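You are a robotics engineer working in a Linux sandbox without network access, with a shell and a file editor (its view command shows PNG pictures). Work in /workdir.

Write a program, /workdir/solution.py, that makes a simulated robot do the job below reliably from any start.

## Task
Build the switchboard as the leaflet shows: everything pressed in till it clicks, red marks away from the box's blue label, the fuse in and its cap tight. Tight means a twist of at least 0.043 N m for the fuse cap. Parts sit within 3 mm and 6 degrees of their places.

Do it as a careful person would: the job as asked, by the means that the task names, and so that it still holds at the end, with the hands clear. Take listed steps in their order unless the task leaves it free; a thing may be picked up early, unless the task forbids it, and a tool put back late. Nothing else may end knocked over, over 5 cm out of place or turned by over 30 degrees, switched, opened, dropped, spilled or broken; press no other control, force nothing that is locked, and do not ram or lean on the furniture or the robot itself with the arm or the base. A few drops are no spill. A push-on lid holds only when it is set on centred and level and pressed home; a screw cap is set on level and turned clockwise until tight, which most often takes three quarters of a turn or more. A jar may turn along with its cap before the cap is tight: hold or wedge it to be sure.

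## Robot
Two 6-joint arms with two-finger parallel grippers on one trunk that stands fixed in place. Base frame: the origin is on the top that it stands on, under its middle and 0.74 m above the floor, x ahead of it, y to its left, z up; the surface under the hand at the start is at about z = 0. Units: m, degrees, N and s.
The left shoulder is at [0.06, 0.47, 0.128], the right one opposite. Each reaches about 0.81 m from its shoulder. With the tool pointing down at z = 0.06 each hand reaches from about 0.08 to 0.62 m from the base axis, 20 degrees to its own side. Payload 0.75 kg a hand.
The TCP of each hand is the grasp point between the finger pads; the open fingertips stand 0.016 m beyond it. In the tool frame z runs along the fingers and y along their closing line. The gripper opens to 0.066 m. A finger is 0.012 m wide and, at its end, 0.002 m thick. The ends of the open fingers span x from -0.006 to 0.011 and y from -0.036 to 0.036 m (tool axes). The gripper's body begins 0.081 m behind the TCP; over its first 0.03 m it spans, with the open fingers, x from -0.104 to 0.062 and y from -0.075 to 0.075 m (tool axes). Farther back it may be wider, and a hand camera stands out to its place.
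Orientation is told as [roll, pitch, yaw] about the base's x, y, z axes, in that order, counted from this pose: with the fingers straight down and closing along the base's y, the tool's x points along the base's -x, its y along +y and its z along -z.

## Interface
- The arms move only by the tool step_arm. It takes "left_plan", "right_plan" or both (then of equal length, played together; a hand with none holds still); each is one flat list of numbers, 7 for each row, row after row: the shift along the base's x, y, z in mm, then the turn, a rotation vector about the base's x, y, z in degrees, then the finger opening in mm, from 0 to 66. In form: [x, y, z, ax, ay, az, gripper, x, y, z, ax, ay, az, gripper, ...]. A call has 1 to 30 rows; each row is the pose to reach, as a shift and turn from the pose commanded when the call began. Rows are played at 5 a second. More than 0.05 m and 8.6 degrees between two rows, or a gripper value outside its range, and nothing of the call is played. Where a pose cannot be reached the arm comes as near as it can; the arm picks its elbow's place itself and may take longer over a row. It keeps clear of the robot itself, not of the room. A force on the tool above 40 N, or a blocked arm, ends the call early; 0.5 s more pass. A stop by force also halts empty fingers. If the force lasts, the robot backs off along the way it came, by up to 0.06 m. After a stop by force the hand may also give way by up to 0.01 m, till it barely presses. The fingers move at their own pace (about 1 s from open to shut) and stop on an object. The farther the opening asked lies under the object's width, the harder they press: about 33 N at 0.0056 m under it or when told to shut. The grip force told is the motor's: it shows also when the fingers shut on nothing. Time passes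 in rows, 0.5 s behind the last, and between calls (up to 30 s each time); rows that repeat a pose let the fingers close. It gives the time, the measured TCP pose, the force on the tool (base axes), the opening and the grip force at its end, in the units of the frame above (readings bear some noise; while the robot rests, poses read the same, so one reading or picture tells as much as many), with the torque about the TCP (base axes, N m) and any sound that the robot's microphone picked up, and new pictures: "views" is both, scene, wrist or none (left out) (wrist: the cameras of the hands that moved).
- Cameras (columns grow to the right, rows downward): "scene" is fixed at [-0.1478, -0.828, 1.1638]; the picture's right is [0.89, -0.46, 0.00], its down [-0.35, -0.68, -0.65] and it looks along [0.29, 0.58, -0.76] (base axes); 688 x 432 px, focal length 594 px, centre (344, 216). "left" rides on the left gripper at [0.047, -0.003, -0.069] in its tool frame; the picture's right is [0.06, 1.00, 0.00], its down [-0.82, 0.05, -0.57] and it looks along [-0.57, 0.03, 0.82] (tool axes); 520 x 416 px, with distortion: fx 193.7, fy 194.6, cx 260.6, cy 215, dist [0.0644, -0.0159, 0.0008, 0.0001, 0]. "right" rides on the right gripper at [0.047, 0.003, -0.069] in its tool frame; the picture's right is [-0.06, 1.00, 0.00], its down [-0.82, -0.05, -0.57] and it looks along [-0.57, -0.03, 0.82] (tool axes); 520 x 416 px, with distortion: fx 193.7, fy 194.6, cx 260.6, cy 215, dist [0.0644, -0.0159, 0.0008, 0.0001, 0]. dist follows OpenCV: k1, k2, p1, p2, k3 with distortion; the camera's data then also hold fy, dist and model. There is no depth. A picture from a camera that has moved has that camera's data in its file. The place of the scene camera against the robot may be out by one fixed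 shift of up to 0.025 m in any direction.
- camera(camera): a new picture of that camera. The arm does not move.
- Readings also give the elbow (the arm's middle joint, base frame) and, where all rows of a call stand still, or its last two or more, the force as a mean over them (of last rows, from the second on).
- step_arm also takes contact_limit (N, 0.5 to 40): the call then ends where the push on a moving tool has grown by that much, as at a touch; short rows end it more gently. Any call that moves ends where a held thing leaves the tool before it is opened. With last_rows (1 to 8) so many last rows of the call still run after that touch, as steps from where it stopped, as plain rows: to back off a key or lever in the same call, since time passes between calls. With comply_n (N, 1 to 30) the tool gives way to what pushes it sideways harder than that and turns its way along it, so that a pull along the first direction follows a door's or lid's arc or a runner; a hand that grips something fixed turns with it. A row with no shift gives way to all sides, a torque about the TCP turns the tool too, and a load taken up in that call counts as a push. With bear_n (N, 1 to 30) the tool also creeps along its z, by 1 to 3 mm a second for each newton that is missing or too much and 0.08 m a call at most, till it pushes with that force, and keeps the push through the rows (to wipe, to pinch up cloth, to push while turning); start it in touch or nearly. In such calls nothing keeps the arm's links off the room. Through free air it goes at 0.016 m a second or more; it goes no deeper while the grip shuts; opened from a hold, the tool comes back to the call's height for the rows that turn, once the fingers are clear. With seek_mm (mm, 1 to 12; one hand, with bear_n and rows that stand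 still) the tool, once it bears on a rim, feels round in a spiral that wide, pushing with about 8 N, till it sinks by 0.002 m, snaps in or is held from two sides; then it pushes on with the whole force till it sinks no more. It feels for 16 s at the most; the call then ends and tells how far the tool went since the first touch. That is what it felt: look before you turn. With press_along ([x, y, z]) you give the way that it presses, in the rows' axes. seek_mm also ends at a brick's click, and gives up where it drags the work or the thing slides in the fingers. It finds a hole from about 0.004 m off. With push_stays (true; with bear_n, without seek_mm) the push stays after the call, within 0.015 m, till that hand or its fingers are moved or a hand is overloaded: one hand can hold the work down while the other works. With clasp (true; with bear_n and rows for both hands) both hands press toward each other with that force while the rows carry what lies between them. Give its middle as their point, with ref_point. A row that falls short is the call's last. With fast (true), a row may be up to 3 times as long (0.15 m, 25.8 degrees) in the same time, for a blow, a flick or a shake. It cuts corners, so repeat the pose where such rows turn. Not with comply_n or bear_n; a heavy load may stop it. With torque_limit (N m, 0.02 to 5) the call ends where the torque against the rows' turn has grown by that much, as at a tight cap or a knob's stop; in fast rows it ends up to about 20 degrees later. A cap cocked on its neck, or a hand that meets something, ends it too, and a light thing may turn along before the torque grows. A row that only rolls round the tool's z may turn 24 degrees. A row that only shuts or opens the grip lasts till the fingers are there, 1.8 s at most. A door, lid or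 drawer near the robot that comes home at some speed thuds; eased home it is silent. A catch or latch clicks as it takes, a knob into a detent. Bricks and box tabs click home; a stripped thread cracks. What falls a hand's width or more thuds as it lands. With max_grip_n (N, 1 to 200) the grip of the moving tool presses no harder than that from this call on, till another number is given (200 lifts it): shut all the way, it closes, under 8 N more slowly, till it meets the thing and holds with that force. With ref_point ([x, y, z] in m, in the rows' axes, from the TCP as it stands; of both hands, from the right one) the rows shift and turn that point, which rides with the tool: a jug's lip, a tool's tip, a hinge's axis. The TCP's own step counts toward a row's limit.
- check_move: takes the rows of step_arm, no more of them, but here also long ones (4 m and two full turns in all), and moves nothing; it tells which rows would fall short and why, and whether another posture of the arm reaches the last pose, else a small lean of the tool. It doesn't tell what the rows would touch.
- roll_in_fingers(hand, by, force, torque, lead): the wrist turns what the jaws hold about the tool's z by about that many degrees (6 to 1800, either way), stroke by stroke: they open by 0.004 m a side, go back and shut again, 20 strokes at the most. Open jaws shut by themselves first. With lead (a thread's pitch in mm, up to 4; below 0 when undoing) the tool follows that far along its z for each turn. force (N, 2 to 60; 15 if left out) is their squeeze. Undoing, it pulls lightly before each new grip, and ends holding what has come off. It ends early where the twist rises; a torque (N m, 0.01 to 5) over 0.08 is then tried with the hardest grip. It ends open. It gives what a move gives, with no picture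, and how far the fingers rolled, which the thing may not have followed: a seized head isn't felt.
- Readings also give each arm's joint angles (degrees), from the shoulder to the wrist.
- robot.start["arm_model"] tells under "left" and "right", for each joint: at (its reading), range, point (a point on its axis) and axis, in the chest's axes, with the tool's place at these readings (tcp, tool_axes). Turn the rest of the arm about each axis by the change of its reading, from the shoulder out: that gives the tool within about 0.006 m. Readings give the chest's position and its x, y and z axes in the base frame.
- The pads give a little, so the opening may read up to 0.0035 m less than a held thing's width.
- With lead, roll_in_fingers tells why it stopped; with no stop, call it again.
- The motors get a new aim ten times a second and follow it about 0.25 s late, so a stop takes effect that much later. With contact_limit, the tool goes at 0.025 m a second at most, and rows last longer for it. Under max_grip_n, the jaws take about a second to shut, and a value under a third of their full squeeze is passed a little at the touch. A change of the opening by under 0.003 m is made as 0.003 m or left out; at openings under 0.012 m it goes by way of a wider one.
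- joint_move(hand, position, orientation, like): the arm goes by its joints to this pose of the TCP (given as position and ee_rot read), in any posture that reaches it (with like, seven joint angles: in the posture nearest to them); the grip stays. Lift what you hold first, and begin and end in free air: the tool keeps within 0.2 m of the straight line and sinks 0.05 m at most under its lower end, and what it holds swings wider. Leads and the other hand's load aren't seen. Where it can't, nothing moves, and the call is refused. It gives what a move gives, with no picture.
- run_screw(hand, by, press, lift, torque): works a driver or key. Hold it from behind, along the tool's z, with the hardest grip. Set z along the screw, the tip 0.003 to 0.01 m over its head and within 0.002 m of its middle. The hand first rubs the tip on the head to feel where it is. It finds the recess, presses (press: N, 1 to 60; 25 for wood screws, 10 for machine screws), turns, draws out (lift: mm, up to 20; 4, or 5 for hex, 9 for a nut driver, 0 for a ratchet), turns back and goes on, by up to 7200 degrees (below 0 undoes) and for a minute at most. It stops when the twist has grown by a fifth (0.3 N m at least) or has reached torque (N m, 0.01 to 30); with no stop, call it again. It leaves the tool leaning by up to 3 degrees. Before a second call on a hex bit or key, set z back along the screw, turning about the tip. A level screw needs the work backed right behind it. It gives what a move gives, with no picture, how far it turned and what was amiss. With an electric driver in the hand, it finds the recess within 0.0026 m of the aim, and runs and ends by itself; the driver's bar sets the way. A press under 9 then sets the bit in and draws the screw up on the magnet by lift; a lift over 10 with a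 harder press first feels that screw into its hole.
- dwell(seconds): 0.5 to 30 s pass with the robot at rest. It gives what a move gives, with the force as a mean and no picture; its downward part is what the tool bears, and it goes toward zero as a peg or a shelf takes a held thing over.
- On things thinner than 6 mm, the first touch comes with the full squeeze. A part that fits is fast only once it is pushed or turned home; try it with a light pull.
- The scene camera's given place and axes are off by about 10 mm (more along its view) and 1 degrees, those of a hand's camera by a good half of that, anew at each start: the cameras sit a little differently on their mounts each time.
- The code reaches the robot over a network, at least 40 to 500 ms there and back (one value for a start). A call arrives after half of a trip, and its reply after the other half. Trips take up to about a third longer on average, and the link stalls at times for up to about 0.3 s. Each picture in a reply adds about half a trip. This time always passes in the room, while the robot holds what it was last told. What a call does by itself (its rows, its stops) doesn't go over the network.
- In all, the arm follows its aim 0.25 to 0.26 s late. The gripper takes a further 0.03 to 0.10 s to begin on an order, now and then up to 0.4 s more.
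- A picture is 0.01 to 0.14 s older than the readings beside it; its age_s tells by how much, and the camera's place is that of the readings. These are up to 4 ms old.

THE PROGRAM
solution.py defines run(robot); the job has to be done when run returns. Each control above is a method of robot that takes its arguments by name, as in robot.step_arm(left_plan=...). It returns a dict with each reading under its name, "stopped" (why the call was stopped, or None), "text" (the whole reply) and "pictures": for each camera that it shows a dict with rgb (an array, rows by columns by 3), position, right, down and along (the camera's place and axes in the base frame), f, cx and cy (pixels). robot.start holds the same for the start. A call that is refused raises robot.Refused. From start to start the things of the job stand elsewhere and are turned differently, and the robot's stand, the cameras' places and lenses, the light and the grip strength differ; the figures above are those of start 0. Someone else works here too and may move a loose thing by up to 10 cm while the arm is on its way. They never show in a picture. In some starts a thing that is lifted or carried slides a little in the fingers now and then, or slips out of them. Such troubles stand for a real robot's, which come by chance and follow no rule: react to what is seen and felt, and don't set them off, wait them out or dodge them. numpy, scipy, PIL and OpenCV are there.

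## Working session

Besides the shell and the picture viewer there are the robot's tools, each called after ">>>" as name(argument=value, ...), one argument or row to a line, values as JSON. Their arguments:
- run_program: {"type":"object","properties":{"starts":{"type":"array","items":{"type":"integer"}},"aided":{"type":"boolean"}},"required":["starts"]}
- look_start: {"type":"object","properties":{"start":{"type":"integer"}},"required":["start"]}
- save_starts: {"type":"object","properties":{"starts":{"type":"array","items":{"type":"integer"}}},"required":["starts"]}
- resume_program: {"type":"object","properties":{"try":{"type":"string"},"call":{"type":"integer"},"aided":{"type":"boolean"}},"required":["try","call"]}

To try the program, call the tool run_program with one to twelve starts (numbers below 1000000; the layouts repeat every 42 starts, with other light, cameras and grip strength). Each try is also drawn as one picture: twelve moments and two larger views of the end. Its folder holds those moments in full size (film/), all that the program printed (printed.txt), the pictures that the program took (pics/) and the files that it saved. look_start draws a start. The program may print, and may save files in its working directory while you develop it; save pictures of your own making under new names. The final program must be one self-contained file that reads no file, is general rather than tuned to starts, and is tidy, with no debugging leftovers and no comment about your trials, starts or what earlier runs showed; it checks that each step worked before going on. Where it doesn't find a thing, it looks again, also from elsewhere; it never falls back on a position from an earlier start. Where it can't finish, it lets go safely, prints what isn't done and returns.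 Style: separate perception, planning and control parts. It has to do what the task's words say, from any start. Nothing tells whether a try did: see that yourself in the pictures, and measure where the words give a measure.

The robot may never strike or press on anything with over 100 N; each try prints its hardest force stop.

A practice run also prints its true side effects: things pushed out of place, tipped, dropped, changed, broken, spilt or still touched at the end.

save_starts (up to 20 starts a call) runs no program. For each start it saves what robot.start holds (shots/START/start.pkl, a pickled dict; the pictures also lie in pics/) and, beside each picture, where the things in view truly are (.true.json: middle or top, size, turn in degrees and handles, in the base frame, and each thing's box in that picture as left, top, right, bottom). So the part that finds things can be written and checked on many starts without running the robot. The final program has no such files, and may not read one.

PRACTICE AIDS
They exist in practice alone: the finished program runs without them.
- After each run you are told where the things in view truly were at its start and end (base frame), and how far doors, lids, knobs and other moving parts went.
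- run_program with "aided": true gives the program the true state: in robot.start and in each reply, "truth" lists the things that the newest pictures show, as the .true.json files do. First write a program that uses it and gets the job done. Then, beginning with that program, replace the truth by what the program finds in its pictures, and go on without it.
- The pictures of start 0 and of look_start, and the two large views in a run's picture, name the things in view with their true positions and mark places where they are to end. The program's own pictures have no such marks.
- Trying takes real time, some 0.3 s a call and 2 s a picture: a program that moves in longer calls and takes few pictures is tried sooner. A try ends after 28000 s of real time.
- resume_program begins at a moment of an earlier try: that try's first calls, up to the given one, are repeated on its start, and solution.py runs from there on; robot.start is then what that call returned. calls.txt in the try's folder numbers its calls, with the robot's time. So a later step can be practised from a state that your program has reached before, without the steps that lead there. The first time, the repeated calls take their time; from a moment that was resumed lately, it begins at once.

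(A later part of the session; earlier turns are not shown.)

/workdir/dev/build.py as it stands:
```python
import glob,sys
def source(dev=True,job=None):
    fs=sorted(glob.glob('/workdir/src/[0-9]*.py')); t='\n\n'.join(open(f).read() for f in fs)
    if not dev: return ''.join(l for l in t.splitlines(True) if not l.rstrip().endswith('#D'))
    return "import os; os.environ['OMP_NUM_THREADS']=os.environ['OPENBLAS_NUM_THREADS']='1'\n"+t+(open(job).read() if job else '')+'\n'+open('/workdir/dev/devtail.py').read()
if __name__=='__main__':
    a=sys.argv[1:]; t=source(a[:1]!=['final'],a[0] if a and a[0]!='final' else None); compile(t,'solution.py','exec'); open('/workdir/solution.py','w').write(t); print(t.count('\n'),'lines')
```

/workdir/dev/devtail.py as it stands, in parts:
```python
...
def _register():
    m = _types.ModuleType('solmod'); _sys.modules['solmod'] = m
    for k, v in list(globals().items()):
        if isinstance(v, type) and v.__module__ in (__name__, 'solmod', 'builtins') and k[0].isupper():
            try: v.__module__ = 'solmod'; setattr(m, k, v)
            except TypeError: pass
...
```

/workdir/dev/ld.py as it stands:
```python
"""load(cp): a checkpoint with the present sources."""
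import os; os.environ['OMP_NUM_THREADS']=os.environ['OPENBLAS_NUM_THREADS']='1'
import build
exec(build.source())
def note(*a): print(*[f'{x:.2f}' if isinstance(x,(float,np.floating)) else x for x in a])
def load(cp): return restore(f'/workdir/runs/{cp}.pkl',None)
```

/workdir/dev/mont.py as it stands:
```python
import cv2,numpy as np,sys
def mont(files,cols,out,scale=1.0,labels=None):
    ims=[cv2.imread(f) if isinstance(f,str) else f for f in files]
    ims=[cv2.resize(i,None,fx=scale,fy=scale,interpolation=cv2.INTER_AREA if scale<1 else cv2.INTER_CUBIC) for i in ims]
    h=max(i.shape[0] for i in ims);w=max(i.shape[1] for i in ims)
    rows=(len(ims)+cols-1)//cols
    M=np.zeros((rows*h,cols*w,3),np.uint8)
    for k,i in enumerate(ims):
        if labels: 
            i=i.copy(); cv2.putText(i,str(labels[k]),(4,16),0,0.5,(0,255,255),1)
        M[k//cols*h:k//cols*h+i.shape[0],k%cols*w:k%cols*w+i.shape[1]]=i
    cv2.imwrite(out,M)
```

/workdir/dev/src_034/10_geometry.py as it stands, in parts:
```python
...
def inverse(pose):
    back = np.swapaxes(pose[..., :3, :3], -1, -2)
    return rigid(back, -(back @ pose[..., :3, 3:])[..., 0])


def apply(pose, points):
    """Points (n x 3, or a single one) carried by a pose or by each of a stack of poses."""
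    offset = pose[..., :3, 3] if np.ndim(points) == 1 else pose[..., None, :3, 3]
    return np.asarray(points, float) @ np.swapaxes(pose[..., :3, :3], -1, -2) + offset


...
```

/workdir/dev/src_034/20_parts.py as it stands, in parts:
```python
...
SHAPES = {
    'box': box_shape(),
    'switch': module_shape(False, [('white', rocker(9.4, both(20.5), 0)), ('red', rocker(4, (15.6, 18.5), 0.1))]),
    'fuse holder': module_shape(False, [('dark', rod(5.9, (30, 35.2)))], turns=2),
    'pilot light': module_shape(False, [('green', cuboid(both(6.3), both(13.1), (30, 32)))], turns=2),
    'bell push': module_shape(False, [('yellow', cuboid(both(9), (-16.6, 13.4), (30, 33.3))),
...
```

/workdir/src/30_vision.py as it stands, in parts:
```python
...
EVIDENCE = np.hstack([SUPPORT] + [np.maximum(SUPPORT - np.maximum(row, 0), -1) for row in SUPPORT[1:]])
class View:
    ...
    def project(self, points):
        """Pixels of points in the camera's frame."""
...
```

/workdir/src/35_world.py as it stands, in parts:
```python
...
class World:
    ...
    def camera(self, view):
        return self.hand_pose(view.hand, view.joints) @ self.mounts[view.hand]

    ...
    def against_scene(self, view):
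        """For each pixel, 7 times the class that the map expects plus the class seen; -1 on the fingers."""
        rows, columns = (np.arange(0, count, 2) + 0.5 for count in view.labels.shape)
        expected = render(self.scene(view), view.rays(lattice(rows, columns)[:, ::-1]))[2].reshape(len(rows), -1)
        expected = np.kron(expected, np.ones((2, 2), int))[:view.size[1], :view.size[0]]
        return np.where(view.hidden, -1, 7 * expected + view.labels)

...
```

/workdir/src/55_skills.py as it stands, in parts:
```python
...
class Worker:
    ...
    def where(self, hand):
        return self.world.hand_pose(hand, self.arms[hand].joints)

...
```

```bash
cd /workdir; grep -v "route\|check \|bear \|align\|borne" runs/036_start164/notes.txt | cut -c1-150 | head -150; ls runs/036_start164
```

```text
[85 p0]   plan switch 22.61 [('l', 0, 2, 0.0), ('l', 7, 2, 0.0), ('l', 7, 32, 0.5), ('l', 18, 52, 1.5), ('l', 18, 15, 0.1), ('l', 1, 14, 1.5)] 39 6
[87 p1]   take switch 16 True [ 0.    0.63 -0.31  0.71 -0.17  0.15]
[89 p2]   take switch 0 True [-0.04  1.1  -0.57  0.92 -0.22  0.21]
[91 p2]   grip [-0.76 -0.5   0.  ] opening 43.80 45.00
[93 p3]   held [-0.78  0.07  0.09 -0.16 -1.72 -0.07]
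[93 p3]   plan switch 16.62 [('l', 10, 0, 0.0), ('l', 10, 32, 0.5), ('l', 26, 52, 1.5), ('l', 26, 15, 0.1), ('l', 1, 14, 1.5)] 28 5
[98 p4]   set down [ 0.26  0.38 -0.46 -0.12  0.16 -0.21]
[100 p5]   plan switch 16.57 [('l', 0, 32, 0.5), ('l', 18, 52, 1.5), ('l', 18, 15, 0.1), ('l', 1, 14, 1.4)] 16 4
[103 p6]   take switch 16 True [ 0.04  0.07  0.03 -0.   -0.09  0.01]
[105 p7]   take switch 0 True [ 0.15  0.15 -0.06 -0.01 -0.29  0.  ]
[107 p7]   grip [-1.17 -0.52 -0.17] opening 43.80 45.00
[109 p8]   held [-0.95  0.04 -0.53  0.29  0.53 -0.4 ]
[109 p8]   plan switch 10.33 [('l', 26, 53, 1.8), ('l', 26, 15, 0.1), ('l', 1, 15, 1.4)] 15 3
[112 p9]    measure frame False score 0.94 len 197 in 0.12 shown 0.51 d [ 0.34 -0.66 -1.65 -0.14 -0.43  0.02]
[115 p9]   set down [-0.58 -0.55  1.28 -0.33  0.13 -0.13]
[117 p10]   plan switch 8.52 [('l', 0, 15, 0.1), ('l', 1, 15, 1.4)] 2 2
[119 p11]   take switch 16 True [ 0.06 -0.07 -0.    0.11  0.03 -0.45]
[121 p12]   take switch 0 True [ 0.12 -0.07  0.01  0.11  0.05 -0.59]
[123 p12]   grip [-0.57  0.21  0.18] opening 20.70 22.00
[125 p13]   held [-0.95 -0.08  0.19 -0.    0.14 -0.12]
[125 p13]   plan switch 1.41 [('l', 1, 14, 1.4)] 1 1
[129 p14] DROP switch [494.48 -17.25  88.6 ]
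[133 p14] TROUBLE the switch slipped out of the fingers
[133 p14]   SEARCH switch [478.36   0.38   0.  ] [[417.0, 517.0, 11.0], [354.0, 51.0, 12.0], [104.0, -587.0, 17.0], [255.0, 526.0, 10.0], [-59.0, 160.
[144 p17]   fallen? switch 0.63 0.38 [388.95 -16.48  90.33 168.68 -27.43 -44.94]
[144 p17]   fallen? switch 0.64 0.43 [320.97 -85.05  10.01  27.31 -40.43 -25.1 ]
[144 p17]   fallen? switch 0.62 0.51 [ 603.31 -116.05   24.97  124.32  -17.48 -122.09]
[144 p17]   fallen? switch 0.81 0.30 [443.03 -72.64  19.45  75.45  56.68 -36.32]
[144 p17]   fallen? switch 0.69 0.61 [448.85 -66.62  38.43 115.33  88.72  34.1 ]
[154 p20]   fallen? switch 0.79 0.13 [539.35  31.66   1.06  20.25  -9.6   17.08]
[154 p20]   fallen? switch 0.75 0.22 [551.2   17.84   7.    14.22 -39.63   7.32]
[154 p20]   fallen? switch 0.60 0.16 [547.83  -7.85   7.51 -47.78  44.43 144.45]
[154 p20]   fallen? switch 1.00 0.08 [459.81 -81.27  20.1   74.22  60.36 -39.35]
[164 p22]   fallen? switch 0.71 0.28 [ 490.02  -54.58   75.84  -28.3  -132.69  -18.33]
[164 p22]   fallen? switch 0.69 0.30 [ 481.82  -52.47   67.67  -31.88 -118.84  -33.95]
[164 p22]   fallen? switch 0.75 0.24 [473.93 -46.37  73.93 155.12 -15.43  68.03]
[172 p23]   fallen? switch 0.85 0.18 [-15.76 -21.99  28.1   11.88 -88.12 -23.67]
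[172 p23]   fallen? switch 0.73 0.26 [ -19.66  -17.87   36.48   16.76 -123.6   -28.7 ]
[172 p23]   fallen? switch 0.72 0.00 [ -18.62  -25.19   34.35  -27.71 -137.76  -10.51]
[172 p23]   fallen? switch 0.93 0.02 [-11.89 -10.79  11.57 -19.05 -85.06 -31.24]
[172 p23]   fallen? switch 0.90 0.28 [-15.9  -11.15  25.97  36.51 -81.7  -46.26]
[186 p25]   fallen? switch 0.60 0.51 [ -50.74 -356.94   15.98    2.22  -62.45   -0.66]
[186 p25]   fallen? switch 0.63 0.48 [ -50.82 -356.29   16.44    4.76  -62.05   -2.26]
[186 p25]   fallen? switch 0.66 0.54 [ -50.86 -351.04   16.45    7.93  -62.05   -4.33]
[186 p25]   fallen? switch 0.62 0.53 [ -50.72 -350.76   14.81    1.89  -62.96   -0.3 ]
[235 p41]    measure fuse cap False score 1.00 len 18 in 0.65 shown 1.00 d [-0.05 -0.05 -1.25  0.2  -0.93 -0.04]
[235 p41]   adopt? fuse cap True [ 280. -341.    9.] score 1.00 in 0.65 around 1.00 shown 1.00 1
[235 p41]    measure fuse cap False score 1.00 len 19 in 0.65 shown 1.00 d [ 1.76  0.22  0.21 -0.    0.04 -0.47]
[244 p44]   adopt? fuse cap True [ 281. -340.    9.] score 0.99 in 0.84 around 1.00 shown 1.00 0
[278 p57]   fallen? switch 0.62 0.64 [452.17 -44.72  51.19 110.58 -13.35 108.53]
[278 p57]   fallen? switch 0.97 0.16 [585.24 153.95  43.1  148.06 -80.67 -49.51]
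[278 p57]   fallen? switch 1.00 0.19 [578.27 141.2   12.68 -61.38  38.05 154.33]
[278 p57]   fallen? switch 1.00 0.18 [584.8  149.13   5.69  -0.33 -43.39   0.3 ]
[278 p57]   fallen? switch 1.00 0.20 [586.24 141.37  14.09 -80.19  39.03 148.82]
[278 p57]   fallen? switch 1.00 0.17 [594.7  158.17   7.94  -0.32 -60.98   0.4 ]
[295 p60]   fallen? switch 0.68 0.27 [  50.3    21.54   38.14   98.6  -132.38    5.71]
[295 p60]   fallen? switch 0.60 0.49 [   0.14  -47.92   35.27   47.58 -142.34    0.21]
[295 p60]   fallen? switch 0.57 0.40 [  -3.71  -40.82   30.32   38.63 -146.28   33.26]
[295 p60]   fallen? switch 0.56 0.34 [  -0.9   -43.4    28.26   37.7  -143.29   29.73]
[295 p60]   fallen? switch 0.62 0.56 [  -2.56  -44.04   41.05   47.28 -142.25   -1.12]
[295 p60]   fallen? switch 0.56 0.28 [   5.84  -51.     32.62   33.57 -139.94   21.04]
[295 p60]   fallen? switch 0.73 0.64 [ -6.93 -56.42  37.83 -46.44 161.26   7.41]
[295 p60]   fallen? switch 0.61 0.74 [   5.25  -53.41   38.94   47.88 -134.99  -11.73]
[295 p60]   fallen? switch 0.72 0.38 [   2.7   -54.01   44.03   79.24 -144.08  -24.53]
[295 p60]   fallen? switch 0.61 0.23 [  49.94    4.63   37.96 -107.26  140.75    0.29]
[295 p60]   fallen? switch 0.65 0.41 [ 44.02  14.39  38.86 134.63  76.94  10.24]
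[309 p63]   fallen? switch 0.94 0.28 [-18.85 -20.09  20.52  23.7  -89.14 -18.93]
[309 p63]   fallen? switch 1.00 0.11 [-18.74 -32.86   6.63   1.16 -64.24   2.32]
[309 p63]   fallen? switch 0.79 0.23 [-18.23 -20.44  15.88  13.83 -67.05  -6.02]
[309 p63]   fallen? switch 1.00 0.10 [ -18.13  -24.93   23.08    3.27 -114.8    -2.23]
[325 p66]   fallen? switch 0.72 0.45 [468.48 -57.89  83.82 142.4   98.24   9.38]
[325 p66]   fallen? switch 0.60 0.17 [475.67 -57.89  -0.16   4.56   5.7   71.58]
[325 p66]   fallen? switch 0.55 0.49 [ 573.12 -269.95   10.08   20.93  -28.29  -20.56]
[325 p66]   fallen? switch 0.90 1.03 [ 569.77 -287.2     0.85   -3.55    0.17 -135.65]
[325 p66]    measure switch False score 0.00 len 0 in 0.88 shown 0.06 d [0. 0. 0. 0. 0. 0.]
[325 p66]    measure switch False score 0.00 len 0 in 0.89 shown 0.66 d [ 0.45  0.31 -1.36 -1.52 -0.5  -0.87]
[338 p69]   fallen? switch 0.96 0.71 [  33.49 -361.49   38.33   86.79   88.44   -1.63]
[338 p69]   fallen? switch 0.65 0.26 [  35.52 -368.55   25.03   55.5    81.48   52.11]
[338 p69]   fallen? switch 0.84 0.17 [  56.23 -362.72   18.97   61.27  -13.7    17.07]
[352 p72]   fallen? switch 0.57 0.40 [ -52.23 -359.9    26.34    7.17  -58.99   -3.31]
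[368 p75]   fallen? switch 0.58 0.44 [ -50.27 -249.12   15.57   -5.29  -62.75    4.42]
[368 p75]   fallen? switch 0.56 0.45 [ -49.02 -249.9     5.11   94.08  -24.13 -135.05]
[368 p75]   fallen? switch 0.58 0.44 [ -61.37 -252.96    1.61  -13.6   -36.31    6.39]
[368 p75]   fallen? switch 0.65 0.40 [ -51.06 -252.73   22.2    83.17  -20.03 -147.63]
[368 p75]   fallen? switch 0.60 0.44 [ -50.79 -239.97   19.04    2.15  -60.63   -0.51]
[368 p75]   fallen? switch 0.63 0.49 [ -49.96 -237.95   12.09    8.71  -64.93   -5.01]
[368 p75]   fallen? switch 0.58 0.39 [ -49.84 -241.75   11.26   94.26  -10.27 -146.64]
[393 p78]   fallen? switch 0.61 0.13 [ 31.28  21.63  44.2  131.77  86.53  -4.58]
[393 p78]   fallen? switch 0.63 0.57 [ -17.74   -5.07   13.28   83.34  -25.98 -145.62]
[393 p78]   fallen? switch 0.80 0.25 [-13.52  -3.79  19.35 109.   -72.45 -79.21]
[393 p78]   fallen? switch 0.94 0.11 [  5.79 -23.9   11.47  -3.94 -89.63  -5.21]
[393 p78]   fallen? switch 0.61 0.60 [   3.29  -30.14   36.46   68.68 -103.74   -9.46]
[393 p78]   fallen? switch 0.76 0.30 [   5.93  -30.26   35.32   59.48 -113.71   -0.31]
[393 p78]   fallen? switch 0.69 0.34 [  0.88 -21.92  39.8   98.58 -91.98 -17.09]
[393 p78]   fallen? switch 0.61 0.33 [ -11.85  -26.57   37.86   48.65 -134.21  -11.4 ]
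[393 p78]   fallen? switch 0.57 0.51 [  -9.41  -27.83   41.56   51.28 -127.47  -18.75]
[393 p78]   fallen? switch 0.63 0.31 [ -50.72 -152.54   14.93   -0.95  -81.79    2.15]
[393 p78]   fallen? switch 0.67 0.26 [ -47.67 -162.      5.26    0.81  -95.46    0.13]
[393 p78]   fallen? switch 0.67 0.31 [ -51.96 -145.2    20.28  109.05  -10.14 -135.04]
[427 p91]    measure fuse cap False score 1.00 len 19 in 0.67 shown 1.00 d [-0.13 -0.57  1.3   1.08  0.33 -0.02]
[427 p91]   adopt? fuse cap True [ 282. -342.    9.] score 1.00 in 0.69 around 1.00 shown 1.00 1
[427 p91]    measure fuse cap False score 1.00 len 19 in 0.69 shown 1.00 d [ 1.72  0.85  0.21 -0.01  0.04 -0.64]
[427 p91]   adopt? fuse cap True [ 282. -341.    9.] score 0.83 in 0.65 around 1.00 shown 1.00 0
[455 p104]   plan switch 16.68 [('l', 0, 32, 0.6), ('l', 18, 52, 1.5), ('l', 18, 15, 0.1), ('l', 1, 15, 1.4)] 16 4
[459 p105]    measure switch False score 0.00 len 230 in 0.00 shown 1.00 d [ 0.01 -0.01 -0.    0.02  0.    0.01]
[459 p105]   gone switch [262.02 303.43   9.19]
[459 p105]   adopt? fuse holder True [323. 355.  12.] score 0.51 in 0.89 around 0.93 shown 1.00 0
[459 p105]   take switch 16 False [0. 0. 0. 0. 0. 0.]
[459 p105] TROUBLE the switch is not where or what it seemed
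[460 p105]   SEARCH switch [262.02 303.43   0.  ] [[419.0, 519.0, 11.0], [-79.0, -288.0, 19.0], [-68.0, -226.0, 17.0], [-47.0, -365.0, 13.0], [256.0, 
[470 p108]   fallen? switch 0.57 0.66 [184.55 106.11  18.01  15.74 -37.73 -55.8 ]
[470 p108]   fallen? switch 0.77 0.68 [127.51 206.42  16.9   39.61 -51.01 -34.75]
[479 p111]   fallen? switch 0.70 0.11 [544.54   9.83  -2.46 -16.26  31.68 152.08]
[479 p111]   fallen? switch 0.66 0.14 [544.63  -3.95   3.23 -29.96  48.96 136.46]
[479 p111]   fallen? switch 1.00 0.04 [468.35 -99.92  10.74 119.89 -17.19 118.75]
[479 p111]   fallen? switch 1.00 0.14 [464.42 -80.86  20.6   75.15  59.7  -38.65]
[479 p111]   fallen? switch 0.91 0.08 [471.23 -89.51   6.5   84.38  -7.03 132.84]
[479 p111]   fallen? switch 0.93 0.36 [468.47 -74.    16.17  75.92   4.57  86.37]
[479 p111]   fallen? switch 0.72 0.69 [467.71 -71.56  25.72 100.36 -13.73  77.77]
[486 p112]   fallen? switch 0.58 0.18 [  69.8  -368.61   14.18   23.58   46.12   65.31]
[486 p112]   fallen? switch 0.72 0.37 [  53.28 -367.28   20.83   40.6    74.78   54.15]
[486 p112]   fallen? switch 0.69 0.35 [  53.93 -362.96   25.69   59.79   69.29   29.67]
[486 p112]   fallen? switch 0.66 0.26 [  73.4  -360.14   14.76   59.76   -4.63   33.26]
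[486 p112]   fallen? switch 0.78 0.27 [  78.93 -360.37   16.37   55.    -22.87   35.89]
[490 p113]   fallen? switch 0.63 0.47 [ -50.62 -239.42   18.02   -1.89  -62.63    2.17]
[490 p113]   fallen? switch 0.64 0.44 [ -50.57 -239.8    17.92   -3.12  -62.78    2.98]
[490 p113]   fallen? switch 0.60 0.40 [ -51.11 -240.7    21.43   87.56  -10.91 -150.44]
[490 p113]   fallen? switch 0.64 0.46 [ -50.71 -236.94   18.84    4.27  -62.21   -1.84]
[490 p113]   fallen? switch 0.69 0.46 [ -50.92 -235.56   20.12    9.65  -61.16   -5.14]
[490 p113]   fallen? switch 0.60 0.35 [ -50.35 -235.15   15.78   94.88   -0.45 -151.39]
[512 p116]   fallen? switch 1.00 0.33 [588.58 186.23   7.12   0.73 -57.74   0.7 ]
[512 p116]   fallen? switch 1.00 0.23 [602.18 194.85  10.77   0.95 -80.02   0.64]
[512 p116]   fallen? switch 1.00 0.18 [583.45 204.44  23.31  45.71 -75.44  13.4 ]
[512 p116]   fallen? switch 1.00 0.32 [ 580.98  189.16   38.19   19.54 -145.5    -0.33]
[530 p119]   fallen? switch 0.57 0.18 [-17.46 -17.32  18.61  21.35 -99.9  -20.96]
[530 p119]   fallen? switch 1.00 0.08 [-18.48 -33.27   5.88   0.19 -61.62   3.89]
[530 p119]   fallen? switch 0.95 0.20 [-17.96 -18.88  11.77   8.99 -64.69  -2.37]
[530 p119]   fallen? switch 0.94 0.08 [ -18.06  -27.64   23.72    2.98 -115.9     1.9 ]
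[530 p119]   fallen? switch 0.94 0.16 [ -17.5   -22.34   22.67   83.67  -57.05 -118.88]
[533 p120]   adopt? fuse holder True [321. 354.  10.] score 0.73 in 0.79 around 0.96 shown 1.00 0
[536 p121]    SLID fuse holder True 0.84 0.96 [-7.81  4.67 -2.74 -0.08  0.45  5.67]
[563 p131]   adopt? fuse cap True [ 282. -343.    9.] score 0.82 in 0.80 around 1.00 shown 1.00 0
[566 p132]    SLID fuse cap True 0.62 0.79 [ 0.63 -2.    0.84  1.   -0.19  0.33]
[608 p148]   fallen? switch 0.72 0.55 [ -55.34 -340.78   20.67   -1.05  -91.35    1.84]
[608 p148]   fallen? switch 0.55 0.51 [ -56.27 -330.58   21.88    6.19  -89.09   -2.16]
[618 p151]   fallen? switch 0.59 0.37 [ -51.23 -251.33   24.29   84.92  -16.46 -149.09]
[618 p151]   fallen? switch 0.56 0.37 [ -51.19 -251.18   24.28   85.97  -13.59 -150.42]
[618 p151]   fallen? switch 0.62 0.34 [ -50.37 -251.09   17.1    87.69  -22.99 -141.81]
[618 p151]   fallen? switch 0.62 0.36 [ -50.41 -250.67   17.2    88.92  -19.3  -144.29]
[618 p151]   fallen? switch 0.58 0.34 [ -50.53 -251.71   17.35   86.37  -24.94 -141.3 ]
calls.txt
cp_12.pkl
cp_13.pkl
fallen_144.pkl
fallen_154.pkl
fallen_157.pkl
fallen_164.pkl
fallen_172.pkl
fallen_178.pkl
fallen_186.pkl
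fallen_190.pkl
fallen_194.pkl
fallen_199.pkl
fallen_278.pkl
fallen_295.pkl
fallen_309.pkl
fallen_325.pkl
fallen_338.pkl
fallen_352.pkl
fallen_368.pkl
fallen_393.pkl
fallen_470.pkl
fallen_479.pkl
fallen_486.pkl
fallen_490.pkl
fallen_496.pkl
fallen_508.pkl
fallen_512.pkl
fallen_517.pkl
fallen_525.pkl
fallen_530.pkl
fallen_608.pkl
fallen_618.pkl
fallen_633.pkl
fallen_656.pkl
fallen_672.pkl
fallen_681.pkl
fallen_693.pkl
fallen_797.pkl
fallen_852.pkl
fallen_861.pkl
film
film.png
log.pkl
notes.txt
pics
printed.txt
solution.py
```

```bash
cd /workdir; grep "DROP\|TROUBLE\|FALLEN\|SEATED" runs/036_start164/notes.txt | cut -c1-150; cat > dev/t38.py <<'E'
from ld import *
import pickle,sys
from mont import mont
def case(f):
    _register()
    class U(pickle.Unpickler):
        def persistent_load(s,p): return None
    return U(open('/workdir/runs/'+f+'.pkl','rb')).load()
PAL=np.array([(90,110,80),(255,255,255),(0,0,0),(160,120,110),(60,170,220),(0,0,255),(0,255,0),(255,0,255)],np.uint8)
def crop(v,w,img,c,r=75,s=3):
    x,y=v.project(apply(inverse(w.camera(v)),c)).astype(int); x=np.clip(x,0,519); y=np.clip(y,0,415)
    return cv2.resize(np.pad(img,((r,r),(r,r),(0,0)))[y:y+2*r,x:x+2*r],None,fx=s,fy=s,interpolation=cv2.INTER_CUBIC)
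def rgb(v): return (255*np.clip(v.image[:,:,::-1]/220,0,1)**.7).astype(np.uint8)
if __name__=='__main__':
    rows=[[],[],[]]
    for f in sys.argv[1:]:
        truth,(w,views,kind)=case(f)
        for v in views:
            c=apply(w.box.pose,40*Z); L=w.against_scene(v)
            m=(EVIDENCE[SHAPES[kind].classes[:2]].max(0)[L]>0.9)&(L>=0)
            rows[0].append(crop(v,w,rgb(v),c,100,1.6)); rows[1].append(crop(v,w,PAL[v.labels],c,100,1.6)); rows[2].append(crop(v,w,PAL[np.where(m,7,L//7)],c,100,1.6))
    cv2.imwrite('m1.png',np.vstack([np.hstack(r) for r in rows]))
E
cd dev; python t38.py 036_start164/fallen_144 036_start164/fallen_154
```

```text
[129 p14] DROP switch [494.48 -17.25  88.6 ]
[133 p14] TROUBLE the switch slipped out of the fingers
[459 p105] TROUBLE the switch is not where or what it seemed
[693 p166]   FALLEN switch 1.04 [ 582.82 -270.53    7.71   13.69  -18.91   46.94] [ 579.43 -276.34   23.8 ]
[758 p181]   SEATED 0 switch True [ 0.02 -0.05 -0.44  0.11  0.    0.01]
[763 p182] TROUBLE the socket is not clearly seen
[778 p186] DROP socket [415.38 -31.32  98.75]
[782 p186] TROUBLE the socket slipped out of the fingers
[797 p189]   FALLEN socket 2.83 [412.61 -41.9   39.94  -0.34   0.13 -94.08] [412.69 -41.87  55.49]
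[836 p197]   SEATED 1 socket True [-0.01  0.04  0.72 -0.03 -0.02 -0.05]
[861 p203]   FALLEN switch 1.01 [ 626.85 -161.85   14.22  -63.91   30.61  157.28] [ 615.52 -155.39   25.8 ]
[875 p206] TROUBLE no way was found to move the switch
[875 p206] TROUBLE no way was found to move the switch
[875 p206] TROUBLE no way was found to move the switch
[875 p206] TROUBLE no way was found to move the switch
[875 p206] TROUBLE no way was found to move the switch
[875 p206] TROUBLE no way was found to move the switch
[875 p206] TROUBLE no way was found to move the switch
[875 p206] TROUBLE no way was found to move the switchTraceback (most recent call last):
  File "/workdir/dev/t38.py", line 17, in <module>
    truth,(w,views,kind)=case(f)
                         ~~~~^^^
  File "/workdir/dev/t38.py", line 5, in case
    _register()
    ^^^^^^^^^
NameError: name '_register' is not defined
```

View /workdir/dev/m1.png

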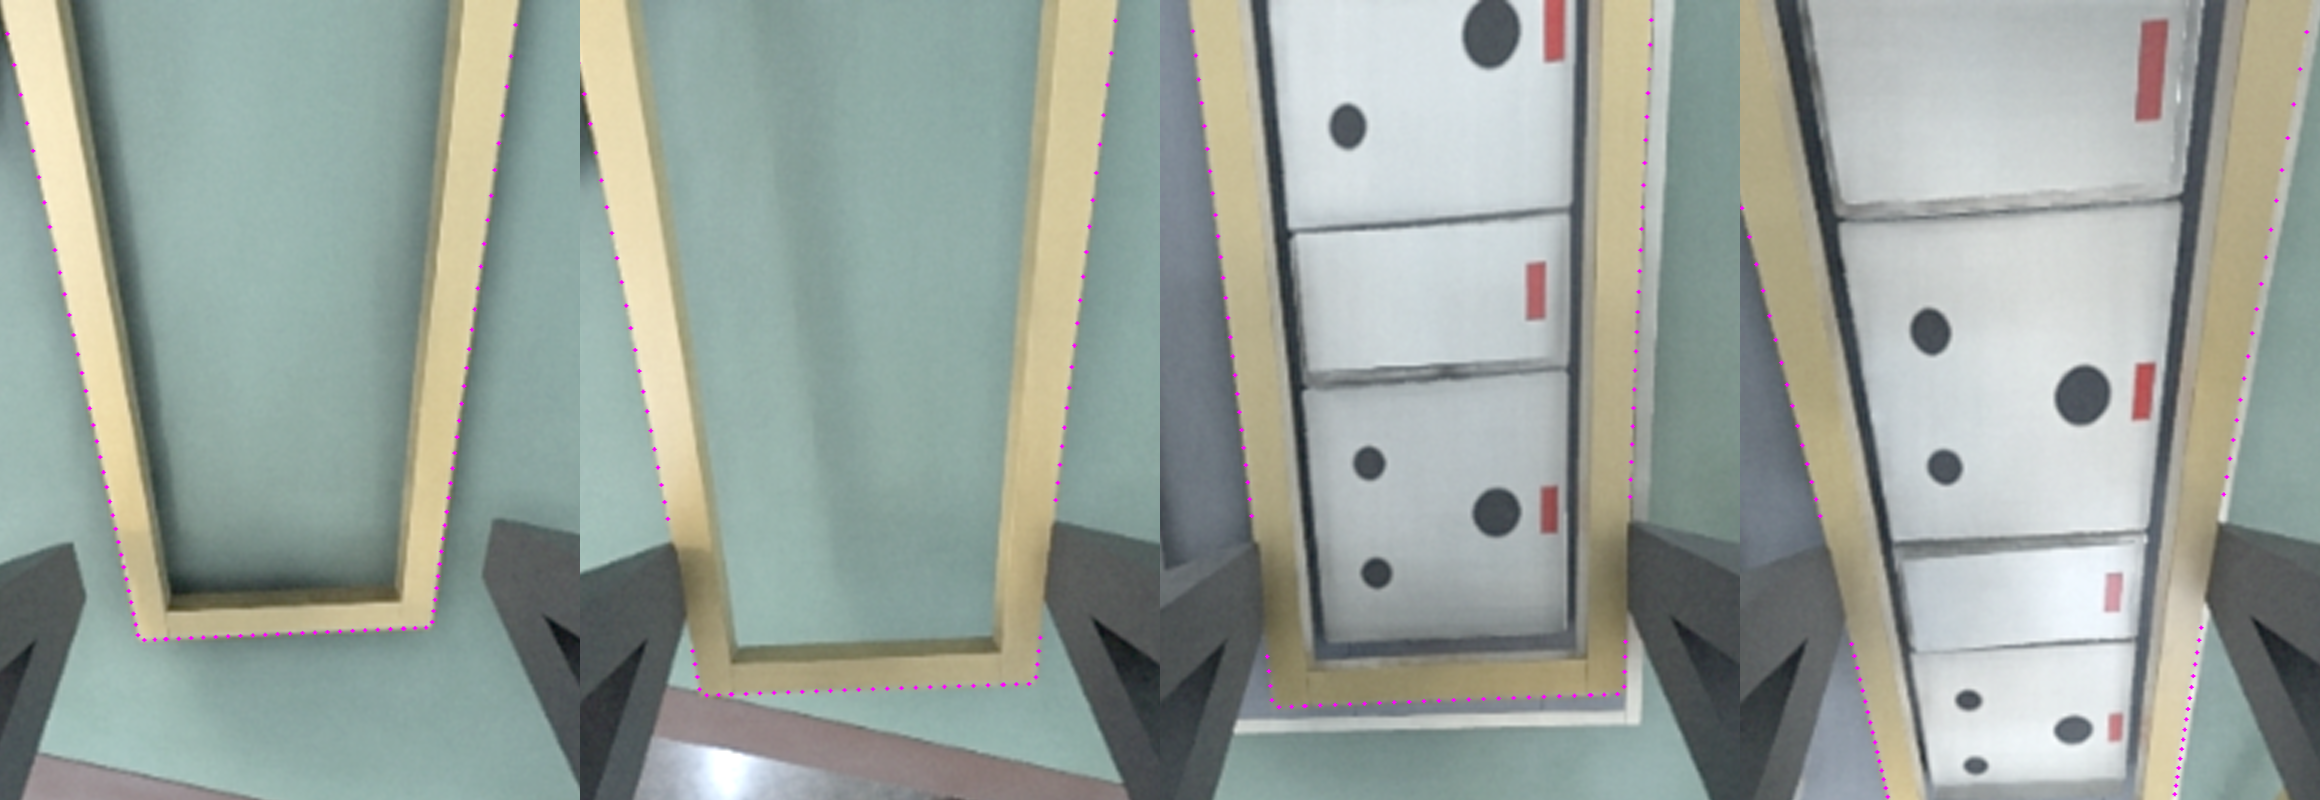

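```bash
cd /workdir/dev; sed -i 's/^from ld import \*/from ld import *\nfrom ld import _register/' t38.py; python t38.py 036_start164/fallen_144 036_start164/fallen_154
```

```text
(no output)
```

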